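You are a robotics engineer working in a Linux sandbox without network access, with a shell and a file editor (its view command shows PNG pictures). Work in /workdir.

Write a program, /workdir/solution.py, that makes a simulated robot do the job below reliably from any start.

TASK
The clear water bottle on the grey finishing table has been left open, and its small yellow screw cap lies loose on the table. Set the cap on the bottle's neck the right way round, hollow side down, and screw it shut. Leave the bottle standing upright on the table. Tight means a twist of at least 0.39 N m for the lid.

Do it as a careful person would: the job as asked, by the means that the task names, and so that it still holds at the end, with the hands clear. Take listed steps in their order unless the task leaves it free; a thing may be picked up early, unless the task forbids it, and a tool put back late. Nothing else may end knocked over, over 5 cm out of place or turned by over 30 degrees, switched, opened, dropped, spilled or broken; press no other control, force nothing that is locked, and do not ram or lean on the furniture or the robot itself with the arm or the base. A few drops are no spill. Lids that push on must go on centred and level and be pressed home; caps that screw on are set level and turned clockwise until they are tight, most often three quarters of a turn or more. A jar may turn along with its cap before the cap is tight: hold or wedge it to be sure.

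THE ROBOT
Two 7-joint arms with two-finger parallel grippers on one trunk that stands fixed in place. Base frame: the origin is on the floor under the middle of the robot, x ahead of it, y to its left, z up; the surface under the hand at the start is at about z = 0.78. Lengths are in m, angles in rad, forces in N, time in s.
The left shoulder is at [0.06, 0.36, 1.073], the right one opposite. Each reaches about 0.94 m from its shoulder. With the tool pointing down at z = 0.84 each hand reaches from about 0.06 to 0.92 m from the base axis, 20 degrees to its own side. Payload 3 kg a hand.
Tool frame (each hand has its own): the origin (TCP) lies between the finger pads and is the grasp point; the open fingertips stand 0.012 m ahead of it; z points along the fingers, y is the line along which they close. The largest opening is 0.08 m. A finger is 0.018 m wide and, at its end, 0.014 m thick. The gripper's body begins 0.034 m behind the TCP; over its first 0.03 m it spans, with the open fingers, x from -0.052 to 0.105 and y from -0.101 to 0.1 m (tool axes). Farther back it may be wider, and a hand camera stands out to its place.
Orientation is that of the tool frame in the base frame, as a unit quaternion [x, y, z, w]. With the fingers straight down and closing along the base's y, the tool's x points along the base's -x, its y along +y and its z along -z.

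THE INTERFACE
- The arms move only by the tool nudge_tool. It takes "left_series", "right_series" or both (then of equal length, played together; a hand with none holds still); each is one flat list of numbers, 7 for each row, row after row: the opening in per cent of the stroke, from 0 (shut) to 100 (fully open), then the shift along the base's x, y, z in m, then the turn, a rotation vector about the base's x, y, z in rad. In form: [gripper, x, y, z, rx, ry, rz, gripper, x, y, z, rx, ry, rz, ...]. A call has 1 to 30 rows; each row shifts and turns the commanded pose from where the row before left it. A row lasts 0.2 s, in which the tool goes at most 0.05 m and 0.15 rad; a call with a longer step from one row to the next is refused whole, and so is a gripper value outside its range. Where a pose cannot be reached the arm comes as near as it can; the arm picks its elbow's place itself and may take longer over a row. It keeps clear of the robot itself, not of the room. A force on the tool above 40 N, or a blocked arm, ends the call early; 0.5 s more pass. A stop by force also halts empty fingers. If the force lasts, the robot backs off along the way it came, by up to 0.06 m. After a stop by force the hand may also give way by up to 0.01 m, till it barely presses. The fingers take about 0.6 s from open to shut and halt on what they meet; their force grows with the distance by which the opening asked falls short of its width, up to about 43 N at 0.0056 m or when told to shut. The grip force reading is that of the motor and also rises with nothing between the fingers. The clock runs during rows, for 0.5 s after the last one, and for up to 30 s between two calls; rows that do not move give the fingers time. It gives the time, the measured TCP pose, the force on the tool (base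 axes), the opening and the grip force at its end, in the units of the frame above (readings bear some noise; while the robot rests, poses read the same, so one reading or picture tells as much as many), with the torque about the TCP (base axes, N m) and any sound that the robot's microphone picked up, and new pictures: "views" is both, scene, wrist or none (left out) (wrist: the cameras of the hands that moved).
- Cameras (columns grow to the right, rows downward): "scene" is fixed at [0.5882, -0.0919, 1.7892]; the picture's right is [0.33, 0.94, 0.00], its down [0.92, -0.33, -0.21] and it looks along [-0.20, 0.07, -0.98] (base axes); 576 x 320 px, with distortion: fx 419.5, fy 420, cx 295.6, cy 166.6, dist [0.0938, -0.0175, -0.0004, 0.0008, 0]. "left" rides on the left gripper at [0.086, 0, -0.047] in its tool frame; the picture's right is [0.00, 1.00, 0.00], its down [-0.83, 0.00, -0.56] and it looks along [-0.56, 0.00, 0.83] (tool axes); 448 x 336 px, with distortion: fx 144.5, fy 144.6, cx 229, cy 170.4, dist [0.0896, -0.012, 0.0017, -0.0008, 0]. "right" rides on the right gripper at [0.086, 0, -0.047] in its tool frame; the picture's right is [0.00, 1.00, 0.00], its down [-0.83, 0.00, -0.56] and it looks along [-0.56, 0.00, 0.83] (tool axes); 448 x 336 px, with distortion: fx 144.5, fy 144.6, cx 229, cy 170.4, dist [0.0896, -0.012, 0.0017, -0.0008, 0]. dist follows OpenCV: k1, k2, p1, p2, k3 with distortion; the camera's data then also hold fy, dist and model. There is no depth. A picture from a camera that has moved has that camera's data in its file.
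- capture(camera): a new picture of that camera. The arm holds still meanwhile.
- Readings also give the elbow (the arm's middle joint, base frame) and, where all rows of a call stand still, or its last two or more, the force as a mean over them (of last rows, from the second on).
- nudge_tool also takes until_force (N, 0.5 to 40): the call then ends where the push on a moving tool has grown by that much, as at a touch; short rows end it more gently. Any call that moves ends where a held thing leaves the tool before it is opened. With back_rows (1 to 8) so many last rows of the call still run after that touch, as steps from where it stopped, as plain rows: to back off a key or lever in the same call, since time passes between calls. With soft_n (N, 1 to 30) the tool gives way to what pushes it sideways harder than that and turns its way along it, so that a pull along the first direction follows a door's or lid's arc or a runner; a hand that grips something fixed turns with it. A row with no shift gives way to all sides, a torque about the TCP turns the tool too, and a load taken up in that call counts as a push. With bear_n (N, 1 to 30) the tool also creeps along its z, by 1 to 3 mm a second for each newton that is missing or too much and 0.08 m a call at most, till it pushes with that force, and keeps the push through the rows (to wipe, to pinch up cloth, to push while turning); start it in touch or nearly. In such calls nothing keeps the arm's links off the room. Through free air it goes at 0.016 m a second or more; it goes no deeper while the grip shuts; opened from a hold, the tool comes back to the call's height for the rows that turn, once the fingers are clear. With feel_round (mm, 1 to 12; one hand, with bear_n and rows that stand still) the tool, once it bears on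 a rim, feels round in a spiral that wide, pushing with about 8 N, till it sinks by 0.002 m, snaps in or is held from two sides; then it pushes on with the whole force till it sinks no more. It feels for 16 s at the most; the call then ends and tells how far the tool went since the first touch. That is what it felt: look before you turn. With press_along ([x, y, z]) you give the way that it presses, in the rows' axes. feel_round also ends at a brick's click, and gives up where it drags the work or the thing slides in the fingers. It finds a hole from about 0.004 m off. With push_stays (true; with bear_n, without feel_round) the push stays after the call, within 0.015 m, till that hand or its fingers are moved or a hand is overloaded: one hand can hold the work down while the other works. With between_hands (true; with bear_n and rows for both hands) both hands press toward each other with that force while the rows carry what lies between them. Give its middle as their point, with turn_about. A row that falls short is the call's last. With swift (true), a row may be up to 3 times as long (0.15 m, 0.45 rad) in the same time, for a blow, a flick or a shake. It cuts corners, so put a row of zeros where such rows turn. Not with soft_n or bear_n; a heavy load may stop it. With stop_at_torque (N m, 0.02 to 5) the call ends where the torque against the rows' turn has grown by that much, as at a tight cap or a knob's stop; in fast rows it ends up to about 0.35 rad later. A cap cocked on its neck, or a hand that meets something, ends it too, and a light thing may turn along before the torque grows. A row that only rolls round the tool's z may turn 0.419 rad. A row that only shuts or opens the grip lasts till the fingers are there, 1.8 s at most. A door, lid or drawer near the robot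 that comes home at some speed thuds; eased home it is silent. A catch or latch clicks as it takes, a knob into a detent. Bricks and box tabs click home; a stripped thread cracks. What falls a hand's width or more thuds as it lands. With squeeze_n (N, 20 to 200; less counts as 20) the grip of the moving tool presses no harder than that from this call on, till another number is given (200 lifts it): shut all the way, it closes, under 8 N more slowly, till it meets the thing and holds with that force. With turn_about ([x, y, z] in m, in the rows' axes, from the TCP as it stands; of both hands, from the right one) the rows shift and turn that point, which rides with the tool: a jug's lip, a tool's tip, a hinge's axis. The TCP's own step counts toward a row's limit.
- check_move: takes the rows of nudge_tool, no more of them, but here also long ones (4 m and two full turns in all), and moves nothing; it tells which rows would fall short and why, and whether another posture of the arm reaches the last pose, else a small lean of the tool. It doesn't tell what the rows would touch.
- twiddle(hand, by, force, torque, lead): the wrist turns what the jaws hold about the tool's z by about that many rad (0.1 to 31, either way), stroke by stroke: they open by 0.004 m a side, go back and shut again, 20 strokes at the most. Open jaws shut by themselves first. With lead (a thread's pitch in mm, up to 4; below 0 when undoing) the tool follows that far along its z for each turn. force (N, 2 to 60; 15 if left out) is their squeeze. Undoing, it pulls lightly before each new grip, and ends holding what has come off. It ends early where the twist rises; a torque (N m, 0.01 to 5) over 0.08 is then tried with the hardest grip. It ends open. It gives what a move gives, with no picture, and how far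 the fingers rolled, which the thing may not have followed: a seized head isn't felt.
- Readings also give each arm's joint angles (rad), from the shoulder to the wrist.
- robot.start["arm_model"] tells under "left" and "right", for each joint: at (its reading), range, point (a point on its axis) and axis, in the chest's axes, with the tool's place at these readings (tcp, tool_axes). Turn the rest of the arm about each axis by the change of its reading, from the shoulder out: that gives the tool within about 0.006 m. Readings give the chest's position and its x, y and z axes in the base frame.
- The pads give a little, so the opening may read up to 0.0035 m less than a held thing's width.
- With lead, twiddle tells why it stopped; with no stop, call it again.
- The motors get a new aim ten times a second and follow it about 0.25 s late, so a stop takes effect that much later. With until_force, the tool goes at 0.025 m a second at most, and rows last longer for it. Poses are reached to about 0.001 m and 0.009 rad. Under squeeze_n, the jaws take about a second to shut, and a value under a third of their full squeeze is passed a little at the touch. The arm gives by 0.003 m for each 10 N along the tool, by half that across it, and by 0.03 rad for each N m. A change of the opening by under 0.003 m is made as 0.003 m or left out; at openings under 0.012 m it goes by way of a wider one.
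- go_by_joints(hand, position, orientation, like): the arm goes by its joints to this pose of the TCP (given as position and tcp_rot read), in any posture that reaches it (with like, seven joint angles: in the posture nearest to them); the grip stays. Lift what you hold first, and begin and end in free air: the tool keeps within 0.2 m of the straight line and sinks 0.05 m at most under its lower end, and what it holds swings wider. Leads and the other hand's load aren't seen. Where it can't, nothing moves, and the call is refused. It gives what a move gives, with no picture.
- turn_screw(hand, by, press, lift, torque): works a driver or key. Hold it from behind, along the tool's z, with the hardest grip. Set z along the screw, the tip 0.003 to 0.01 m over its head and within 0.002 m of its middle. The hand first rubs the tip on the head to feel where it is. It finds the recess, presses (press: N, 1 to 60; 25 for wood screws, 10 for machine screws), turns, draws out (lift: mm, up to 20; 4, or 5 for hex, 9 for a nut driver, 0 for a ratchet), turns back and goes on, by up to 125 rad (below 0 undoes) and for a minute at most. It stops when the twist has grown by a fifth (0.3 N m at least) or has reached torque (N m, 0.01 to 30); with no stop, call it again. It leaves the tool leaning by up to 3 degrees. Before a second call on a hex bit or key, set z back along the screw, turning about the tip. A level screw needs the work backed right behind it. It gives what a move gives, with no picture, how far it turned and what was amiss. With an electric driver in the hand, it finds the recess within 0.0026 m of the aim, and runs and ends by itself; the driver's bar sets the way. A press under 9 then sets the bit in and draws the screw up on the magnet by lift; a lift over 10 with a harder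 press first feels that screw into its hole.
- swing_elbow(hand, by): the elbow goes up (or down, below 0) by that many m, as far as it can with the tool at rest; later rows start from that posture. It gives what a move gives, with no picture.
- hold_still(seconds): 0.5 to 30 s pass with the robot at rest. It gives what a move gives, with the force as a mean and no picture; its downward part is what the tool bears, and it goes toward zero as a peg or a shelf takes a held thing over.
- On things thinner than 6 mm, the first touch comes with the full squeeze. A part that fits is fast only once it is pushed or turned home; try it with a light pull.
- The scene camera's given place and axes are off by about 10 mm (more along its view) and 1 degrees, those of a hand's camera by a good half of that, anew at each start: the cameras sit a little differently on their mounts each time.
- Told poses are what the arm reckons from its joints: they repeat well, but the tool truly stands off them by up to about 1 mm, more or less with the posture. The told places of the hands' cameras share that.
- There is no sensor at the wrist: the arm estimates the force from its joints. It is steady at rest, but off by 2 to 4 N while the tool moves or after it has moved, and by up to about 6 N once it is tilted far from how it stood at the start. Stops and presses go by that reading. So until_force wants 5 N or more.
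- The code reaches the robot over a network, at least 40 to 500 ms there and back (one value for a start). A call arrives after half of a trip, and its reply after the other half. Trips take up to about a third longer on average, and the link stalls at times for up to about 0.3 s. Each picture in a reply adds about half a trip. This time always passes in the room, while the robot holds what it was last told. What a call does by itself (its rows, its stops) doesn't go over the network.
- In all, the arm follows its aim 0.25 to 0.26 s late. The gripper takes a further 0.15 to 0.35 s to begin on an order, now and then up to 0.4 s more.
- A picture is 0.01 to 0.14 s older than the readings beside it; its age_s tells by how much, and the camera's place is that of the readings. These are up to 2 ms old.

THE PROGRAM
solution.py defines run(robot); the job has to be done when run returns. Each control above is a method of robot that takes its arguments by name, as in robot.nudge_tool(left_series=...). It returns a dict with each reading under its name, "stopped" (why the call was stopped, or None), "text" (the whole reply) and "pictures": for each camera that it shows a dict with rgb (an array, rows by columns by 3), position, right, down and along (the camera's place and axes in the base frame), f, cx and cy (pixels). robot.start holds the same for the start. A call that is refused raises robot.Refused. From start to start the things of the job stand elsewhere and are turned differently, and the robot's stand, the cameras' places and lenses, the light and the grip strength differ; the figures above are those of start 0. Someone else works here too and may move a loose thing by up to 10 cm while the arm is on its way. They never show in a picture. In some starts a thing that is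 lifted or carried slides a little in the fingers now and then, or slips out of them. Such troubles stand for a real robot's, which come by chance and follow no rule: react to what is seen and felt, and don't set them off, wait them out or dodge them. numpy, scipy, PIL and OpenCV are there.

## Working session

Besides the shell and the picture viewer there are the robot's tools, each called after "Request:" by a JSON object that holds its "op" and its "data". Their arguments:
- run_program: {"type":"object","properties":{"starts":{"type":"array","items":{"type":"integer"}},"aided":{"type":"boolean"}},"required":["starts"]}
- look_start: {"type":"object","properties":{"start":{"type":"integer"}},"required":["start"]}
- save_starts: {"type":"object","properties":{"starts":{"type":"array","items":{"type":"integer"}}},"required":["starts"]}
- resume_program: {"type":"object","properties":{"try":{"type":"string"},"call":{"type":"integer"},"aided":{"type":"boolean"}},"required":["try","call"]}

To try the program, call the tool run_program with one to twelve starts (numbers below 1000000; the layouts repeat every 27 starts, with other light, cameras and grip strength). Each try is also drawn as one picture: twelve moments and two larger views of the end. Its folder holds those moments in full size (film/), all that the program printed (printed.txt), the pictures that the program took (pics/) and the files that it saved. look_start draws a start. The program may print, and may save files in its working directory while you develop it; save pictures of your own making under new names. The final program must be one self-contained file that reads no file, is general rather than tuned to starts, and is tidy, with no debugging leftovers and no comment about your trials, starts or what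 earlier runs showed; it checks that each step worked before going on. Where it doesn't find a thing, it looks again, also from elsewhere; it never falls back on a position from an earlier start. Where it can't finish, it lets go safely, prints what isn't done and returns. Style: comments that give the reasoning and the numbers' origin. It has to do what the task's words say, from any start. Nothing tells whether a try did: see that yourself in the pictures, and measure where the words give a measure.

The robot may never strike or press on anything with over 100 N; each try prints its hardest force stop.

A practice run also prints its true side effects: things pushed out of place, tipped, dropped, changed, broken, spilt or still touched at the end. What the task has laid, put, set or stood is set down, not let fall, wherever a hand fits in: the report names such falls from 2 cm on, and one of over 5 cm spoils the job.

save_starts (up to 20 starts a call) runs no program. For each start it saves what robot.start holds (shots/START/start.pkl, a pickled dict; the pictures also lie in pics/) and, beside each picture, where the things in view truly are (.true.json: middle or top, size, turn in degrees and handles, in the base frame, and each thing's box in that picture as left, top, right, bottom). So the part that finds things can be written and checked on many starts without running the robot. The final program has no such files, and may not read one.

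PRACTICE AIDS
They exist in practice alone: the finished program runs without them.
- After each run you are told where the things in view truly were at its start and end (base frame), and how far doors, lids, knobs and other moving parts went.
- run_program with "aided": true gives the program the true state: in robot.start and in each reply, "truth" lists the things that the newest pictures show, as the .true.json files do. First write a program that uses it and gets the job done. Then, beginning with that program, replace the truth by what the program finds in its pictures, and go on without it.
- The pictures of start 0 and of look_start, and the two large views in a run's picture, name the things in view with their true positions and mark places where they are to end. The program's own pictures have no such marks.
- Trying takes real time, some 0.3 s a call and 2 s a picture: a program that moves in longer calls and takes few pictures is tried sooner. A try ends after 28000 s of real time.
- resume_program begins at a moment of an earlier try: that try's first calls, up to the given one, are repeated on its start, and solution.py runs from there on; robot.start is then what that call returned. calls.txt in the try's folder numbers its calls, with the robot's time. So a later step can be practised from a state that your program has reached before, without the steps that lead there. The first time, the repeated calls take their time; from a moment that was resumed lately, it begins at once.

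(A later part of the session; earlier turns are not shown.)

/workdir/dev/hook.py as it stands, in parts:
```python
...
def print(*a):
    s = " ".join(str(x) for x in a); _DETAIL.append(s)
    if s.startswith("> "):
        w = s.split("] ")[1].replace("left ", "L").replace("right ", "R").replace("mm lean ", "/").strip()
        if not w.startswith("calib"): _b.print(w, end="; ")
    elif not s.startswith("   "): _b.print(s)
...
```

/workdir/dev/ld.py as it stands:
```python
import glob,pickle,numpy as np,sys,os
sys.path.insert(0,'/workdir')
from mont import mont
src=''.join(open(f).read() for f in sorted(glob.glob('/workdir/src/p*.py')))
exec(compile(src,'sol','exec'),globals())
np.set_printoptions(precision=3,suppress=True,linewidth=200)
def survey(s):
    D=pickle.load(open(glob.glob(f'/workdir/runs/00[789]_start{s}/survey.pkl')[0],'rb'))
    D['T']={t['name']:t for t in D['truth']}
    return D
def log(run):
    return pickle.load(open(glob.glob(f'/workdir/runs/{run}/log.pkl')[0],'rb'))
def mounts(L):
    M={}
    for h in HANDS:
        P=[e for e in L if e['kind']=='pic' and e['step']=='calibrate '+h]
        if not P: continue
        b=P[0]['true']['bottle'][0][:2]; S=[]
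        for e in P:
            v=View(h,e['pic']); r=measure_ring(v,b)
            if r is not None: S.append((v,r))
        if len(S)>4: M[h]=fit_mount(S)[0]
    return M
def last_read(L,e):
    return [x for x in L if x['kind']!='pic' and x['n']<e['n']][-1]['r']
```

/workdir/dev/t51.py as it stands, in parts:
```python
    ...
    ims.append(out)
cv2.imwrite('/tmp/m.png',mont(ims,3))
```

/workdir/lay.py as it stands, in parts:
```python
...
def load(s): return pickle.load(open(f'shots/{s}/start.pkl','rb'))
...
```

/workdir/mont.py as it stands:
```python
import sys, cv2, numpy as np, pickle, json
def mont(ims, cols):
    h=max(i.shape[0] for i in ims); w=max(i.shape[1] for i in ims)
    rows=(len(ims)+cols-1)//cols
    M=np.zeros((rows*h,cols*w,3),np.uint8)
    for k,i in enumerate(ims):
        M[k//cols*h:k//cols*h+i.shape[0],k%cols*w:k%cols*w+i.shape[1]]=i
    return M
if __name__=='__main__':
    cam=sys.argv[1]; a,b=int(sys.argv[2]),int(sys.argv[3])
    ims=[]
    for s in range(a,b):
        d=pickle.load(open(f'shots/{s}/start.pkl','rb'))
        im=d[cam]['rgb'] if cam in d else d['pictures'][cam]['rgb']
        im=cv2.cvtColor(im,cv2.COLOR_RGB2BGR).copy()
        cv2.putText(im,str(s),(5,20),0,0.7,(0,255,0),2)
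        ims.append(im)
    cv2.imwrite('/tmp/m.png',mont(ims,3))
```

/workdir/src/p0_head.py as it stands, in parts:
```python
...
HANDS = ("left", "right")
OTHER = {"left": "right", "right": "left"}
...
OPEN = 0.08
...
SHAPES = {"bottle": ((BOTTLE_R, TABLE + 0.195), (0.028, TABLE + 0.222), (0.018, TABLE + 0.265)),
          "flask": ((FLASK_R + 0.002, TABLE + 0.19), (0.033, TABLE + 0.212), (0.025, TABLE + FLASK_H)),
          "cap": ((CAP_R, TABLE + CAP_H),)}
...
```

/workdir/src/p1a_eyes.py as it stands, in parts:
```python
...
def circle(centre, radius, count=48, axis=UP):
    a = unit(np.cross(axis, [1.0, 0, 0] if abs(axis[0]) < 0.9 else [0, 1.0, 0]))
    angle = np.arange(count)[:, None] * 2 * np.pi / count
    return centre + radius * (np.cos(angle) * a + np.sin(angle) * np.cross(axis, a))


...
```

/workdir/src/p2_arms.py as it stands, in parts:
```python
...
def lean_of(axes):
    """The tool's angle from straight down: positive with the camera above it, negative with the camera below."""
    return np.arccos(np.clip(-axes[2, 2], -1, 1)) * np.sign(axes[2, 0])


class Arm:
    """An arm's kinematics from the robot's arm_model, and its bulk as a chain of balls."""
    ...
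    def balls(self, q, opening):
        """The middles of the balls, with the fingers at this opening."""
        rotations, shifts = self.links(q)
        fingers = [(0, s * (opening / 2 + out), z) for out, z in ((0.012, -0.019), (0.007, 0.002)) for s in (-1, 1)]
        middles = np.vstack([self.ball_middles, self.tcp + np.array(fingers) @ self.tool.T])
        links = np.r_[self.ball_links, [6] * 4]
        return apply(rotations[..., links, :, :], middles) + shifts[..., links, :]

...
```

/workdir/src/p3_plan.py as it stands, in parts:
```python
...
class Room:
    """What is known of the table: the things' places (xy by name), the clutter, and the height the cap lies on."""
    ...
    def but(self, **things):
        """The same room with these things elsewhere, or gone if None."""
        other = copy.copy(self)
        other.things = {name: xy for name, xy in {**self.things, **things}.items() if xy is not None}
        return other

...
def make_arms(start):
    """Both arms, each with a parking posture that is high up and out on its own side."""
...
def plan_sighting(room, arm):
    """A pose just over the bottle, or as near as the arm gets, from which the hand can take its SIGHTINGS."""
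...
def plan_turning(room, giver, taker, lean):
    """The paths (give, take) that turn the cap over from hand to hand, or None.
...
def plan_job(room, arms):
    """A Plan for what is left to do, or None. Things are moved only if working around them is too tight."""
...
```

```bash
cd /workdir/dev && export OMP_NUM_THREADS=1; sed -i '7,10d' t52.py; python t52.py
```

```text
0 a -4 [ 0.217 -0.257] width 0.8745797848776564 robot [-0.233  0.243]
1 b -44 [0.361 0.086] width 0.8446539339753951 robot [-0.2   -0.313]
2 c -89 [0.528 0.279] width 0.569762658745933 robot [ 0.271 -0.532]
3 b -20 [ 0.327 -0.075] width 0.9627489277445654 robot [-0.333 -0.042]
4 a 0 [ 0.237 -0.136] width 0.8959690148569304 robot [-0.237  0.135]
5 a -7 [ 0.221 -0.159] width 0.8599779149571511 robot [-0.238  0.133]
6 b -49 [0.293 0.49 ] width 0.7620681245703685 robot [ 0.175 -0.543]
7 c -94 [0.557 0.186] width 0.5958234185866542 robot [ 0.223 -0.543]
8 c -83 [0.509 0.275] width 0.5925635943866063 robot [ 0.212 -0.538]
9 c -86 [0.541 0.263] width 0.5583989459636868 robot [ 0.224 -0.558]
10 b -50 [0.42  0.107] width 0.8295005135807669 robot [-0.187 -0.391]
11 a -7 [ 0.2   -0.202] width 0.877461997615625 robot [-0.222  0.177]
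12 b -51 [0.418 0.299] width 0.8308337361078544 robot [-0.028 -0.513]
13 b -49 [0.222 0.553] width 0.7257038853600714 robot [ 0.273 -0.53 ]
14 b -39 [0.366 0.13 ] width 0.8466677638974665 robot [-0.202 -0.332]
15 a 8 [ 0.321 -0.444] width 0.8681001803494237 robot [-0.257  0.484]
16 c -92 [0.536 0.244] width 0.5928476772586141 robot [ 0.263 -0.527]
17 b -39 [0.348 0.143] width 0.8466663339234648 robot [-0.177 -0.331]
18 a -1 [ 0.232 -0.18 ] width 0.8623490673237754 robot [-0.236  0.175]
19 a -4 [ 0.217 -0.192] width 0.8564260157733019 robot [-0.23   0.177]
20 a 1 [ 0.251 -0.196] width 0.8747650577270965 robot [-0.249  0.199]
21 a -10 [ 0.183 -0.179] width 0.9235791551267797 robot [-0.211  0.144]
22 c -87 [0.543 0.253] width 0.5559721941924516 robot [ 0.224 -0.556]
23 a 2 [ 0.25  -0.353] width 0.8881302822203686 robot [-0.237  0.362]
24 c -88 [0.52  0.297] width 0.5778535569630638 robot [ 0.276 -0.532]
25 c -87 [0.512 0.281] width 0.5857938087140236 robot [ 0.257 -0.525]
26 a -1 [ 0.232 -0.224] width 0.8448057171676271 robot [-0.235  0.221]
cab corner [-0.533  0.107] [-0.545  0.132] [-0.555  0.13 ] [-0.539  0.132] [-0.54  0.12] [-0.558  0.134] [-0.55   0.123]
handle [-0.465  0.22 ] [-0.496  0.24 ] [-0.486  0.235]
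2nd [-0.153  1.132] [-0.381  1.108] [-0.166  1.151] [0.255 1.33 ]
green [-0.051  1.567] [0.425 1.567] [-0.001  1.609] [0.481 1.593] [-0.107  1.573] [0.374 1.59 ]
chair legs [ 0.777 -0.578] [ 0.777 -0.134] [ 0.787 -0.58 ] [ 0.777 -0.159] [ 0.764 -0.135]
hit -0.6197675724486444 -0.03030401888755341
hit -0.5691385569433306 0.006880691555466537
hit -0.5204334638575647 0.04176355007025229
```

```bash
cd /workdir/dev && export OMP_NUM_THREADS=1; cat > t53.py <<'E'
from ld import *
out={}
for f in sorted(glob.glob('/workdir/runs/0[23]*_start*/log.pkl')):
    run=f.split('/')[-2]
    if int(run[:3])<29: continue
    D=pickle.load(open(f,'rb'))
    out[run]=dict(start={k:v for k,v in D['start'].items() if k!='pictures'},steps=[e['step'] for e in D['log'] if e['kind']!='pic'],
       **{h:np.array([e['r'][h+'_joint angles'] for e in D['log'] if e['kind']!='pic']) for h in HANDS})
pickle.dump(out,open('joints.pkl','wb'))
E
python t53.py; cat > furn.py <<'E'
from ld import *
F=pickle.load(open('/workdir/dev/frames.pkl','rb'))
a=np.radians(-41); F[3]=(np.array([.365,.09]),np.array([np.cos(a),np.sin(a)]),np.array([-np.sin(a),np.cos(a)]))
BOX={'cab':([-2,.1,0],[-.48,1.15,2]),'cab2':([-2,1.12,0],[-.15,1.6,2]),'chair':([.75,-.65,0],[1.22,-.5,.95])}
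def true_gap(s,arm,q):
    C,u,v=F[s]; m=arm.balls(q,OPEN); p=np.stack([(m[...,:2]-C)@u,(m[...,:2]-C)@v,m[...,2]],-1)
    return {n:(np.linalg.norm(p-np.clip(p,*b),axis=-1)-arm.radii).min(-1) for n,b in BOX.items()}
E
cat > t54.py <<'E'
from furn import *
J=pickle.load(open('joints.pkl','rb'))
rows=[]
for run,D in J.items():
    s=int(run.split('start')[1])%27; t=f'{s:2d} {run:13s}'
    for h in HANDS:
        arm=Arm(h,D['start']); g=true_gap(s,arm,D[h]); n=min(g,key=lambda n:g[n].min()); k=g[n].argmin()
        m=arm.balls(D[h],OPEN); w=(m[...,1]*arm.side+arm.radii); i,j=np.unravel_index(w.argmax(),w.shape)
        t+=f' | {n:5s} {g[n][k]:.3f} {D["steps"][k][:9]:9s} ymax {w.max():.2f} at x {m[i,j,0]:.2f} z {m[i,j,2]:.2f} {D["steps"][i][:6]:6s} xmin {(m[...,0]-arm.radii).min():.2f}'
    rows.append(t)
print('\n'.join(sorted(rows)))
E
python t54.py
```

```text
 0 031_start162  | cab   0.038 screw rig ymax 0.61 at x 0.40 z 1.31 screw  xmin -0.19 | cab   0.188 screw rig ymax 0.61 at x 0.40 z 1.31 screw  xmin -0.19
 0 035_start189  | cab   0.038 pick_cap  ymax 0.61 at x 0.40 z 1.31 calibr xmin -0.19 | cab   0.188 pick_cap  ymax 0.61 at x 0.40 z 1.31 seat_c xmin -0.19
 1 031_start163  | cab   0.001 calibrate ymax 0.61 at x 0.40 z 1.31 topple xmin -0.19 | chair 0.338 screw rig ymax 0.61 at x 0.40 z 1.31 pick_c xmin -0.19
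 1 032_start163  | cab   0.012 pick_cap  ymax 0.61 at x 0.40 z 1.31 pick_c xmin -0.19 | chair 0.359 screw rig ymax 0.61 at x 0.40 z 1.31 pick_c xmin -0.19
 1 035_start190  | cab   0.021 pick_cap  ymax 0.61 at x 0.40 z 1.31 pick_c xmin -0.19 | chair 0.338 screw rig ymax 0.61 at x 0.40 z 1.31 pick_c xmin -0.19
 2 029_start110  | cab   0.255 pick_cap  ymax 0.61 at x 0.40 z 1.31 calibr xmin -0.19 | chair 0.184 survey    ymax 0.61 at x 0.40 z 1.31 calibr xmin -0.19
 2 031_start164  | cab   0.256 calibrate ymax 0.61 at x 0.40 z 1.31 calibr xmin -0.19 | chair 0.178 screw rig ymax 0.61 at x 0.40 z 1.31 calibr xmin -0.19
 2 036_start191  | cab   0.256 pick_cap  ymax 0.61 at x 0.40 z 1.31 seat_c xmin -0.19 | chair 0.184 survey    ymax 0.61 at x 0.40 z 1.31 screw  xmin -0.19
 3 029_start138  | cab   -0.019 turn_over ymax 0.61 at x 0.40 z 1.31 pick_c xmin -0.19 | chair 0.424 pick_cap  ymax 0.65 at x 0.15 z 1.29 turn_o xmin -0.19
 3 031_start165  | cab   -0.011 screw rig ymax 0.61 at x 0.40 z 1.31 calibr xmin -0.19 | chair 0.406 screw rig ymax 0.61 at x 0.40 z 1.31 pick_c xmin -0.19
 3 036_start192  | cab   -0.011 seat_cap  ymax 0.61 at x 0.40 z 1.31 seat_c xmin -0.19 | chair 0.424 calibrate ymax 0.61 at x 0.40 z 1.31 calibr xmin -0.19
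 4 029_start139  | cab   0.053 screw rig ymax 0.61 at x 0.40 z 1.31 calibr xmin -0.19 | cab   0.248 calibrate ymax 0.61 at x 0.40 z 1.31 pick_c xmin -0.19
 4 031_start166  | cab   0.053 lay_cap l ymax 0.61 at x 0.40 z 1.31 pick_c xmin -0.19 | cab   0.231 calibrate ymax 0.61 at x 0.40 z 1.31 survey xmin -0.19
 4 032_start166  | cab   0.055 pick_cap  ymax 0.61 at x 0.40 z 1.31 calibr xmin -0.19 | cab   0.247 calibrate ymax 0.61 at x 0.40 z 1.31 calibr xmin -0.19
 4 033_start166  | cab   0.053 screw rig ymax 0.61 at x 0.40 z 1.31 screw  xmin -0.19 | cab   0.266 pick_cap  ymax 0.61 at x 0.40 z 1.31 calibr xmin -0.19
 4 036_start193  | cab   0.054 calibrate ymax 0.61 at x 0.40 z 1.31 pick_c xmin -0.19 | cab   0.258 screw rig ymax 0.61 at x 0.40 z 1.31 screw  xmin -0.19
 5 029_start140  | cab   0.014 screw rig ymax 0.61 at x 0.40 z 1.31 pick_c xmin -0.19 | cab   0.294 screw rig ymax 0.61 at x 0.40 z 1.31 screw  xmin -0.19
 5 031_start167  | cab   0.015 calibrate ymax 0.61 at x 0.40 z 1.31 calibr xmin -0.19 | cab   0.269 calibrate ymax 0.61 at x 0.40 z 1.31 calibr xmin -0.19
 5 032_start167  | cab   0.015 calibrate ymax 0.61 at x 0.40 z 1.31 calibr xmin -0.19 | cab   0.261 pick_cap  ymax 0.61 at x 0.40 z 1.31 calibr xmin -0.19
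 5 036_start194  | cab   0.014 calibrate ymax 0.61 at x 0.40 z 1.31 seat_c xmin -0.19 | cab   0.294 pick_cap  ymax 0.61 at x 0.40 z 1.31 seat_c xmin -0.19
 6 029_start141  | cab   0.394 pick_cap  ymax 0.73 at x 0.69 z 1.00 pick_c xmin -0.19 | chair 0.219 screw rig ymax 0.64 at x 0.03 z 1.30 screw  xmin -0.19
 6 031_start168  | cab   0.377 pick_cap  ymax 0.74 at x 0.68 z 1.01 pick_c xmin -0.19 | chair 0.223 screw rig ymax 0.61 at x 0.40 z 1.31 seat_c xmin -0.19
 6 036_start195  | cab   0.386 pick_cap  ymax 0.73 at x 0.64 z 1.27 pick_c xmin -0.21 | chair 0.180 calibrate ymax 0.61 at x 0.40 z 1.31 pick_c xmin -0.19
 7 029_start115  | cab   0.268 screw lef ymax 0.61 at x 0.40 z 1.31 screw  xmin -0.19 | chair 0.207 survey    ymax 0.61 at x 0.40 z 1.31 calibr xmin -0.19
 7 029_start142  | cab   0.250 carry fla ymax 0.61 at x 0.40 z 1.31 screw  xmin -0.19 | chair 0.213 survey    ymax 0.61 at x 0.40 z 1.31 calibr xmin -0.19
 7 031_start169  | cab   0.248 carry fla ymax 0.61 at x 0.40 z 1.31 carry  xmin -0.19 | chair 0.207 survey    ymax 0.61 at x 0.40 z 1.31 carry  xmin -0.19
 7 036_start196  | cab   0.267 calibrate ymax 0.61 at x 0.40 z 1.31 calibr xmin -0.19 | chair 0.207 survey    ymax 0.61 at x 0.40 z 1.31 calibr xmin -0.19
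 8 029_start143  | cab   0.210 screw lef ymax 0.61 at x 0.40 z 1.31 screw  xmin -0.19 | chair 0.212 survey    ymax 0.61 at x 0.40 z 1.31 carry  xmin -0.19
 8 031_start170  | cab   0.210 screw lef ymax 0.61 at x 0.40 z 1.31 screw  xmin -0.19 | chair 0.212 survey    ymax 0.61 at x 0.40 z 1.31 screw  xmin -0.19
 8 032_start170  | cab   0.210 calibrate ymax 0.61 at x 0.40 z 1.31 calibr xmin -0.19 | chair 0.186 turn_over ymax 0.61 at x 0.40 z 1.31 screw  xmin -0.19
 8 036_start197  | cab   0.210 calibrate ymax 0.61 at x 0.40 z 1.31 carry  xmin -0.19 | chair 0.213 survey    ymax 0.61 at x 0.40 z 1.31 screw  xmin -0.19
 9 029_start144  | cab   0.238 carry bot ymax 0.61 at x 0.40 z 1.31 carry  xmin -0.19 | chair 0.144 screw rig ymax 0.61 at x 0.40 z 1.31 carry  xmin -0.19
 9 031_start171  | cab   0.238 calibrate ymax 0.61 at x 0.40 z 1.31 calibr xmin -0.19 | chair 0.138 screw rig ymax 0.62 at x 0.72 z 1.16 screw  xmin -0.19
 9 036_start198  | cab   0.238 calibrate ymax 0.61 at x 0.40 z 1.31 calibr xmin -0.19 | chair 0.206 survey    ymax 0.61 at x 0.40 z 1.31 screw  xmin -0.19
10 029_start145  | cab   0.061 calibrate ymax 0.61 at x 0.40 z 1.31 calibr xmin -0.19 | chair 0.397 calibrate ymax 0.61 at x 0.40 z 1.31 screw  xmin -0.19
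10 033_start172  | cab   0.062 calibrate ymax 0.61 at x 0.40 z 1.31 pick_c xmin -0.19 | chair 0.397 calibrate ymax 0.61 at x 0.40 z 1.31 screw  xmin -0.19
10 036_start199  | cab   -0.006 survey    ymax 0.63 at x 0.01 z 1.32 survey xmin -0.19 | chair 0.385 survey    ymax 0.74 at x 0.07 z 1.33 survey xmin -0.19
11 029_start146  | cab   0.031 pick_cap  ymax 0.61 at x 0.40 z 1.31 pick_c xmin -0.19 | cab   0.264 screw lef ymax 0.61 at x 0.40 z 1.31 screw  xmin -0.19
11 033_start173  | cab   0.029 calibrate ymax 0.61 at x 0.40 z 1.31 screw  xmin -0.19 | cab   0.264 carry bot ymax 0.61 at x 0.40 z 1.31 calibr xmin -0.19
11 036_start200  | cab   0.030 calibrate ymax 0.61 at x 0.40 z 1.31 calibr xmin -0.19 | cab   0.264 screw lef ymax 0.61 at x 0.40 z 1.31 screw  xmin -0.19
12 029_start147  | cab   0.217 calibrate ymax 0.61 at x 0.40 z 1.31 screw  xmin -0.19 | chair 0.312 screw lef ymax 0.61 at x 0.40 z 1.31 calibr xmin -0.19
12 033_start174  | cab   0.217 pick_cap  ymax 0.61 at x 0.40 z 1.31 calibr xmin -0.19 | chair 0.267 calibrate ymax 0.61 at x 0.40 z 1.31 carry  xmin -0.19
12 036_start201  | cab   0.044 survey    ymax 0.74 at x 0.07 z 1.32 survey xmin -0.19 | chair 0.290 survey    ymax 0.74 at x 0.07 z 1.32 survey xmin -0.19
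13 030_start148  | cab   0.442 pick_cap  ymax 0.74 at x 0.53 z 1.02 pick_c xmin -0.19 | chair 0.158 screw lef ymax 0.65 at x 0.00 z 1.29 calibr xmin -0.20
13 034_start175  | cab   0.481 pick_cap  ymax 0.70 at x 0.57 z 1.31 pick_c xmin -0.19 | chair 0.192 screw rig ymax 0.64 at x 0.01 z 1.30 calibr xmin -0.19
13 036_start202  | cab   0.439 pick_cap  ymax 0.76 at x 0.63 z 1.17 pick_c xmin -0.20 | chair 0.158 screw lef ymax 0.66 at x 0.01 z 1.29 calibr xmin -0.20
14 030_start149  | cab   0.010 screw lef ymax 0.61 at x 0.21 z 1.29 pick_c xmin -0.19 | chair 0.416 pick_cap  ymax 0.61 at x 0.40 z 1.31 pick_c xmin -0.19
14 034_start176  | cab   0.011 screw lef ymax 0.61 at x 0.40 z 1.31 screw  xmin -0.19 | chair 0.415 screw lef ymax 0.61 at x 0.40 z 1.31 calibr xmin -0.19
15 030_start150  | cab   0.083 pick_cap  ymax 0.61 at x 0.40 z 1.31 screw  xmin -0.19 | cab   -0.011 calibrate ymax 0.61 at x 0.40 z 1.31 calibr xmin -0.19
15 034_start177  | cab   0.084 screw rig ymax 0.61 at x 0.40 z 1.31 screw  xmin -0.19 | cab   -0.011 screw rig ymax 0.61 at x 0.40 z 1.31 screw  xmin -0.19
16 030_start151  | cab   0.229 carry fla ymax 0.61 at x 0.40 z 1.31 screw  xmin -0.19 | chair 0.186 survey    ymax 0.61 at x 0.40 z 1.31 screw  xmin -0.19
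16 034_start178  | cab   0.230 carry fla ymax 0.61 at x 0.40 z 1.31 carry  xmin -0.19 | chair 0.186 survey    ymax 0.61 at x 0.40 z 1.31 screw  xmin -0.19
17 030_start152  | cab   0.038 calibrate ymax 0.61 at x 0.40 z 1.31 pick_c xmin -0.19 | chair 0.310 screw rig ymax 0.61 at x 0.40 z 1.31 pick_c xmin -0.19
17 035_start179  | cab   0.025 turn_over ymax 0.61 at x 0.40 z 1.31 carry  xmin -0.19 | chair 0.368 pick_cap  ymax 0.61 at x 0.40 z 1.31 screw  xmin -0.19
18 030_start153  | cab   0.048 screw rig ymax 0.61 at x 0.40 z 1.31 calibr xmin -0.19 | cab   0.218 screw rig ymax 0.61 at x 0.40 z 1.31 screw  xmin -0.19
18 035_start180  | cab   0.047 screw rig ymax 0.61 at x 0.40 z 1.31 screw  xmin -0.19 | cab   0.219 screw rig ymax 0.61 at x 0.40 z 1.31 pick_c xmin -0.19
19 030_start154  | cab   0.040 pick_cap  ymax 0.61 at x 0.40 z 1.31 pick_c xmin -0.19 | cab   0.247 screw lef ymax 0.61 at x 0.40 z 1.31 screw  xmin -0.19
19 035_start181  | cab   0.039 screw lef ymax 0.61 at x 0.40 z 1.31 screw  xmin -0.19 | cab   0.248 screw lef ymax 0.61 at x 0.40 z 1.31 screw  xmin -0.19
20 030_start155  | cab   0.042 pick_cap  ymax 0.61 at x 0.40 z 1.31 screw  xmin -0.19 | cab   0.198 screw rig ymax 0.61 at x 0.40 z 1.31 carry  xmin -0.19
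20 035_start182  | cab   0.047 seat_cap  ymax 0.69 at x 0.06 z 1.25 pick_c xmin -0.19 | cab   0.196 seat_cap  ymax 0.61 at x 0.40 z 1.31 screw  xmin -0.19
21 030_start156  | cab   0.022 calibrate ymax 0.61 at x 0.40 z 1.31 pick_c xmin -0.19 | cab   0.288 pick_cap  ymax 0.70 at x 0.11 z 1.23 pick_c xmin -0.19
21 035_start183  | cab   0.022 screw lef ymax 0.61 at x 0.40 z 1.31 calibr xmin -0.19 | cab   0.312 screw lef ymax 0.61 at x 0.40 z 1.31 screw  xmin -0.19
22 030_start157  | cab   0.239 calibrate ymax 0.61 at x 0.40 z 1.31 calibr xmin -0.19 | chair 0.205 survey    ymax 0.61 at x 0.40 z 1.31 calibr xmin -0.19
22 035_start184  | cab   0.239 calibrate ymax 0.61 at x 0.40 z 1.31 screw  xmin -0.19 | chair 0.150 screw rig ymax 0.61 at x 0.40 z 1.31 calibr xmin -0.19
23 030_start158  | cab   0.067 pick_cap  ymax 0.61 at x 0.40 z 1.31 pick_c xmin -0.19 | cab   0.068 screw lef ymax 0.61 at x 0.40 z 1.31 screw  xmin -0.19
23 035_start185  | cab   0.068 screw lef ymax 0.61 at x 0.40 z 1.31 screw  xmin -0.19 | cab   0.068 calibrate ymax 0.61 at x 0.40 z 1.31 seat_c xmin -0.19
24 030_start159  | cab   0.215 survey    ymax 0.74 at x 0.08 z 1.33 survey xmin -0.19 | chair 0.120 survey    ymax 0.74 at x 0.07 z 1.33 survey xmin -0.19
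24 035_start186  | cab   0.256 survey    ymax 0.61 at x 0.40 z 1.31 screw  xmin -0.19 | chair 0.181 survey    ymax 0.61 at x 0.40 z 1.31 screw  xmin -0.19
25 031_start160  | cab   0.237 survey    ymax 0.61 at x 0.40 z 1.31 screw  xmin -0.19 | chair 0.175 screw rig ymax 0.65 at x 0.64 z 1.18 screw  xmin -0.19
25 032_start160  | cab   0.238 pick_cap  ymax 0.61 at x 0.40 z 1.31 pick_c xmin -0.19 | chair 0.190 survey    ymax 0.61 at x 0.40 z 1.31 calibr xmin -0.19
25 033_start160  | cab   0.237 screw rig ymax 0.61 at x 0.40 z 1.31 carry  xmin -0.19 | chair 0.175 screw rig ymax 0.65 at x 0.64 z 1.17 screw  xmin -0.19
25 035_start187  | cab   0.236 seat_cap  ymax 0.61 at x 0.40 z 1.31 calibr xmin -0.19 | chair 0.175 screw rig ymax 0.66 at x 0.64 z 1.17 screw  xmin -0.19
26 031_start161  | cab   0.051 calibrate ymax 0.61 at x 0.40 z 1.31 screw  xmin -0.19 | cab   0.192 screw rig ymax 0.61 at x 0.40 z 1.31 pick_c xmin -0.19
26 032_start161  | cab   0.052 screw lef ymax 0.61 at x 0.40 z 1.31 seat_c xmin -0.19 | cab   0.193 calibrate ymax 0.61 at x 0.40 z 1.31 screw  xmin -0.19
26 033_start161  | cab   0.052 calibrate ymax 0.61 at x 0.40 z 1.31 calibr xmin -0.19 | cab   0.192 screw lef ymax 0.61 at x 0.40 z 1.31 screw  xmin -0.19
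26 035_start188  | cab   0.051 calibrate ymax 0.61 at x 0.40 z 1.31 calibr xmin -0.19 | cab   0.191 screw lef ymax 0.61 at x 0.40 z 1.31 screw  xmin -0.20
```

```bash
cd /workdir/dev && export OMP_NUM_THREADS=1; cat > t55.py <<'E'
from furn import *
C_=0.002
X=np.arange(-0.5,1.1,C_); Y=np.arange(-1.0,1.0,C_); x,y=np.meshgrid(X,Y,indexing='ij'); P=np.stack([x,y],-1)
cnt=np.zeros(x.shape)
for s,(C,u,v) in F.items():
    U,V=(P-C)@u,(P-C)@v
    for n in('cab','cab2'):
        a,b=BOX[n]; cnt+=(U>a[0])&(U<b[0])&(V>a[1])&(V<b[1])&(U>-1.1)
im=np.dstack([255-np.clip(cnt*12+60*(cnt>0),0,255)]*3).astype(np.uint8)
px=lambda p:(int((p[1]-Y[0])/C_),int((p[0]-X[0])/C_))
for g in np.arange(-1,1.1,.1):
    cv2.line(im,px((g,-1)),px((g,1)),(200,160,160),1); cv2.line(im,px((-1,g)),px((1.2,g)),(200,160,160),1)
    cv2.putText(im,'%.1f'%g,px((g,-1)),0,.4,(0,0,255)); cv2.putText(im,'%.1f'%g,px((1.08,g)),0,.4,(0,0,255))
J=pickle.load(open('joints.pkl','rb'))
for run,D in list(J.items()):
    for h in HANDS:
        arm=Arm(h,D['start']); m=arm.balls(arm.rest,OPEN)
        for k in (2,3,4): cv2.circle(im,px(m[k]),int(arm.radii[k]/C_),(0,180,0),1)
A=make_arms(D['start'])
for arm in A.values():
    print(arm.parked)
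    for m,r in zip(arm.balls(arm.parked,OPEN),arm.radii): cv2.circle(im,px(m),int(r/C_),(0,0,255),1)
cv2.imwrite('/tmp/m.png',im)
E
python t55.py
```

```text
[-0.358 -0.579 -0.023  2.145 -0.012  1.576 -0.378]
[-0.073 -0.599 -0.221  2.143 -0.124  1.586 -0.258]
```

View /tmp/m.png

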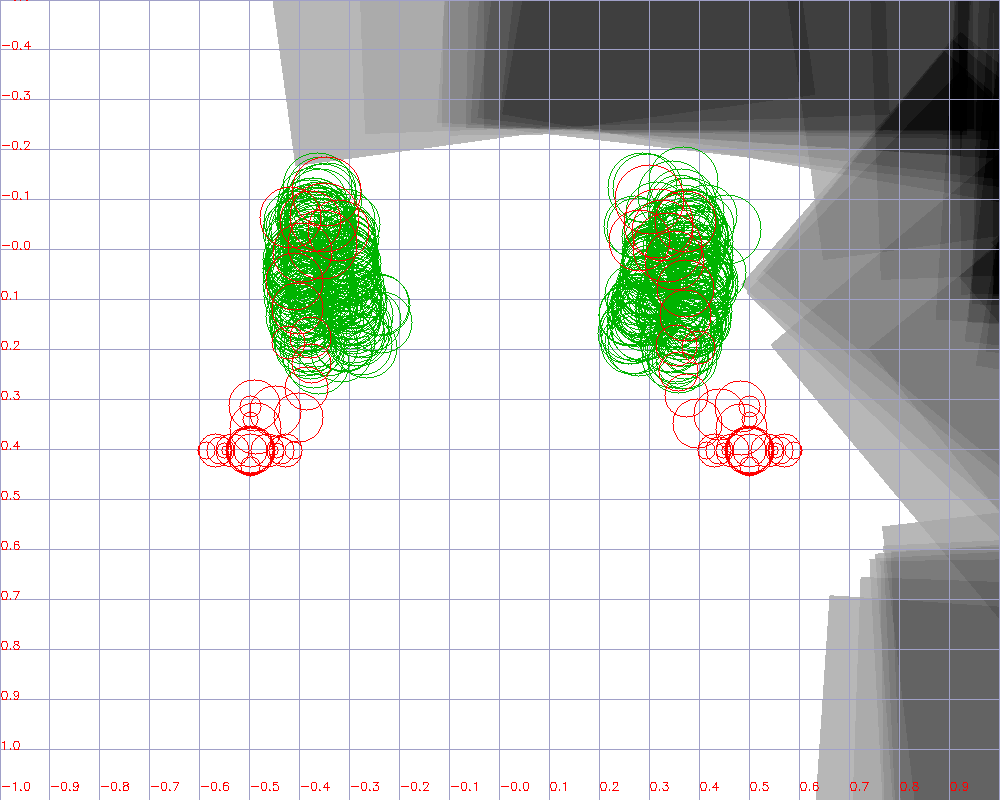

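```bash
cd /workdir && cp -r src src_v36 && cd dev && cat > t56.py <<'E'
from furn import *
import time
R=pickle.load(open('rooms.pkl','rb')); J=pickle.load(open('joints.pkl','rb'))
S={int(r.split('start')[1])%27:D['start'] for r,D in J.items()}
for s in range(int(sys.argv[1]),27,int(sys.argv[2])):
    A=make_arms(S[s]); room=Room(R[s]['clutter'],R[s]['table'],{k:np.array(v) for k,v in R[s]['th'].items() if k in SHAPES})
    tg=lambda p:min(g.min() for g in true_gap(s,A[p.hand],p.swept).values())
    d=lambda p:'None' if p is None else f"{p.hand[0]}{p.cost:.2f}/{p.clearance*1e3:.0f}/{np.degrees(lean_of(p.axes)):.0f}/g{tg(p)*100:.0f}"
    t=f'{s:2d} '+' '.join(d(plan_sighting(room,a)) for a in A.values())
    P=plan_job(room,A); t+=' | '+('None' if P is None else ' '.join(f'{n} {d(p)}' for n,p in P.paths.items()))
    for h in HANDS:
        T=plan_turning(room.but(cap=None),A[h],A[OTHER[h]],0.); t+=' | turn '+('None' if T is None else d(T[0])+' '+d(T[1]))
    print(t,flush=True)
E
export OMP_NUM_THREADS=1; time (python t56.py 0 2 > /tmp/a0 & python t56.py 1 2 > /tmp/a1; wait); sort -n /tmp/a0 /tmp/a1 | tee /tmp/before
```

```text
 0 l0.11/45/0/g27 r0.11/45/0/g33 | pick l0.05/52/0/g17 seat l0.04/114/0/g27 hold r0.21/43/-90/g39 screw l0.05/117/0/g26 | turn l0.15/117/90/g21 r0.81/38/-55/g40 | turn r0.13/91/90/g33 l0.11/85/-90/g6
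 1 l0.66/36/20/g9 r0.10/45/0/g59 | pick l0.37/53/25/g6 seat l0.10/48/25/g10 hold r0.69/34/-90/g34 screw l0.34/47/20/g8 | turn l0.09/130/90/g6 r0.59/56/101/g25 | turn r0.44/39/-90/g52 l0.28/95/-65/g4
 2 l1.80/26/40/g55 r0.11/45/0/g21 | pick l0.70/45/35/g40 seat l0.10/82/35/g53 hold l0.27/42/-90/g39 screw r0.05/98/0/g21 | turn l0.11/108/90/g29 r0.82/33/-90/g19 | turn r0.12/65/90/g18 l0.47/111/-90/g29
 3 l0.65/36/20/g7 r0.10/45/0/g61 | pick l0.99/39/25/g-3 seat l0.05/113/25/g5 hold l0.26/42/-90/g7 screw r0.03/111/0/g59 | turn l0.14/78/90/g-3 r0.21/52/-90/g47 | turn r0.14/53/90/g46 l0.48/41/-90/g3
 4 l0.64/36/20/g27 r0.65/36/20/g41 | pick l0.05/59/0/g12 seat l0.10/114/0/g28 hold r0.24/43/-90/g41 screw l0.09/117/0/g28 | turn l0.08/115/90/g26 r1.42/28/-73/g30 | turn r0.75/33/90/g38 l0.72/37/107/g28
 5 l0.11/45/0/g22 r0.10/45/0/g39 | pick r0.50/37/0/g25 seat r0.02/91/0/g28 hold r0.22/43/-90/g45 screw l0.04/61/0/g22 | turn l0.11/55/90/g28 r0.11/70/90/g32 | turn r0.13/75/90/g42 l0.36/50/101/g30
 6 l1.58/67/40/g48 r2.49/39/60/g29 | pick l1.31/37/42/g38 seat l0.11/108/42/g50 hold r1.11/32/90/g22 screw l0.53/106/40/g45 | turn l0.13/68/90/g40 r0.47/40/-90/g26 | turn r1.00/30/-90/g19 l0.13/67/90/g37
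 7 l1.76/41/40/g51 r0.11/45/0/g24 | pick r2.70/20/35/g25 seat r0.04/110/35/g26 hold l0.31/42/-90/g50 screw r0.04/117/0/g24 | turn l0.13/62/90/g39 r0.14/49/-90/g20 | turn r0.14/64/90/g19 l1.33/27/-90/g41
 8 l0.10/45/0/g46 r0.10/45/0/g23 | flask l0.05/80/0/g38 pick l0.83/33/15/g38 seat l0.05/113/15/g45 hold r0.22/43/-90/g18 screw l0.04/117/0/g47 | turn l0.11/78/90/g35 r0.11/110/-90/g19 | turn r0.10/145/90/g20 l0.11/58/-90/g30
 9 l1.57/60/40/g53 r0.12/45/0/g22 | pick l3.09/25/50/g33 seat l0.11/86/50/g50 hold l0.30/43/-90/g49 screw r0.06/117/0/g22 | turn l0.13/65/90/g48 r0.28/43/-79/g20 | turn r0.13/73/90/g20 l0.17/56/-79/g40
10 l0.64/36/20/g14 r0.11/45/0/g58 | pick l0.69/45/35/g12 seat l0.04/110/35/g16 hold l0.27/44/-90/g21 screw r0.04/117/0/g56 | turn l0.14/70/90/g7 r0.25/44/79/g42 | turn r0.12/63/90/g45 l0.28/87/-90/g4
11 l2.20/57/60/g25 r0.66/36/20/g44 | pick r0.38/55/25/g33 seat r0.07/113/25/g42 hold l0.84/43/-90/g26 screw r0.29/112/20/g42 | turn l0.12/89/90/g26 r1.15/33/114/g37 | turn r1.05/35/90/g42 l0.13/63/-90/g26
12 l1.57/67/40/g36 r1.56/55/40/g42 | bottle l0.33/120/40/g34 pick l1.30/37/42/g22 seat l0.11/108/42/g33 hold l0.18/53/-90/g39 screw r0.28/50/20/g35 | turn l0.10/52/90/g21 r0.28/46/-79/g44 | turn r0.15/49/90/g43 l0.12/69/-90/g15
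13 l0.14/45/0/g56 r1.79/26/40/g21 | pick l0.26/45/15/g50 seat l0.03/115/15/g55 hold l0.24/43/-90/g51 screw r1.17/33/40/g18 | turn l0.13/60/90/g49 r1.26/31/-66/g20 | turn r0.89/31/90/g18 l0.11/81/-90/g42
14 l1.56/67/40/g10 r0.63/36/20/g52 | pick l0.69/45/35/g8 seat l0.11/110/35/g12 hold l0.21/48/-90/g18 screw r0.06/89/0/g51 | turn l0.68/36/90/g11 r0.15/48/90/g43 | turn r0.45/38/-90/g46 l0.64/41/-55/g11
15 l2.18/57/60/g24 r0.64/36/20/g20 | pick r0.05/55/0/g11 seat r0.08/79/0/g21 hold r0.97/30/-90/g24 screw l0.74/47/60/g28 | turn l0.12/143/90/g22 r0.12/78/-90/g17 | turn r0.13/78/-90/g17 l0.12/110/90/g22
16 l0.11/45/0/g52 r0.10/45/0/g22 | flask l0.37/122/40/g38 pick l0.42/46/25/g40 seat l0.03/112/25/g49 hold r0.18/44/-90/g19 screw l0.04/117/0/g50 | turn l1.25/29/90/g28 r0.12/49/90/g18 | turn r0.11/54/90/g20 l1.22/29/90/g30
17 l2.20/57/60/g12 r0.63/36/20/g46 | bottle r0.13/47/20/g50 pick l0.70/45/35/g9 seat l0.32/42/35/g12 hold r0.54/37/-90/g28 screw l0.49/41/20/g16 | turn l0.09/143/90/g9 r0.36/50/-90/g42 | turn r0.12/56/90/g51 l0.14/110/90/g-2
18 l0.64/36/20/g28 r0.64/36/20/g40 | pick l0.43/49/25/g12 seat l0.08/113/25/g27 hold r0.19/51/-90/g23 screw l0.28/112/20/g29 | turn l0.11/73/90/g26 r0.28/111/-90/g41 | turn r0.12/85/90/g40 l0.30/68/-90/g29
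19 l0.63/36/20/g26 r0.11/45/0/g37 | pick l0.03/50/0/g13 seat l0.09/114/0/g26 hold l0.13/47/-90/g31 screw r0.03/117/0/g37 | turn l0.12/139/90/g17 r0.12/73/90/g29 | turn r0.12/74/90/g37 l0.15/93/-90/g22
20 l0.10/45/0/g18 r0.09/45/0/g27 | bottle l0.08/54/0/g12 pick l0.66/40/25/g22 seat l0.05/64/25/g23 hold r0.14/46/-90/g36 screw l0.05/50/0/g19 | turn l0.12/73/90/g27 r0.12/102/90/g34 | turn r0.11/108/90/g37 l0.12/53/90/g27
21 l1.79/26/40/g23 r0.64/36/20/g45 | pick r0.29/43/15/g41 seat r0.06/115/15/g45 hold l0.30/43/-90/g20 screw r0.09/117/0/g45 | turn l0.12/65/90/g24 r0.13/69/-90/g42 | turn r0.10/74/90/g43 l0.46/68/-90/g27
22 l1.80/26/40/g55 r0.11/45/0/g23 | pick l1.32/37/42/g41 seat l0.11/62/42/g53 hold r0.20/44/-90/g15 screw l0.50/60/40/g47 | turn l0.11/82/90/g22 r0.22/46/-90/g19 | turn r0.11/65/90/g20 l0.12/68/-90/g23
23 l1.56/67/40/g28 r0.63/36/20/g28 | pick r0.13/46/0/g23 seat r0.11/114/0/g27 hold r0.23/43/-90/g31 screw l0.50/99/40/g30 | turn l0.08/137/90/g27 r1.34/28/79/g28 | turn r0.25/72/90/g12 l0.13/78/90/g9
24 l0.65/36/20/g50 r0.10/45/0/g21 | flask l0.06/154/0/g43 pick l0.60/55/25/g52 seat l0.09/95/25/g57 hold l0.22/47/-90/g50 screw r0.03/117/0/g20 | turn l0.13/50/90/g34 r0.27/43/-79/g18 | turn r0.12/75/90/g17 l0.28/68/-73/g37
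25 l1.80/26/40/g44 r0.09/45/0/g21 | pick l0.69/45/35/g38 seat l0.10/93/35/g47 hold r0.11/49/-90/g18 screw l0.29/80/20/g44 | turn l0.12/75/90/g31 r0.18/59/-90/g18 | turn r0.13/47/-90/g21 l0.81/40/90/g30
26 l1.56/67/40/g25 r0.12/45/0/g33 | pick r0.18/46/0/g22 seat r0.06/114/0/g38 hold l0.23/43/-90/g32 screw r0.06/117/0/g34 | turn l0.09/55/90/g31 r1.37/29/-90/g38 | turn r0.14/69/-90/g40 l0.47/111/-55/g21
real	4m14.130s
user	5m37.267s
sys	0m8.192s
```

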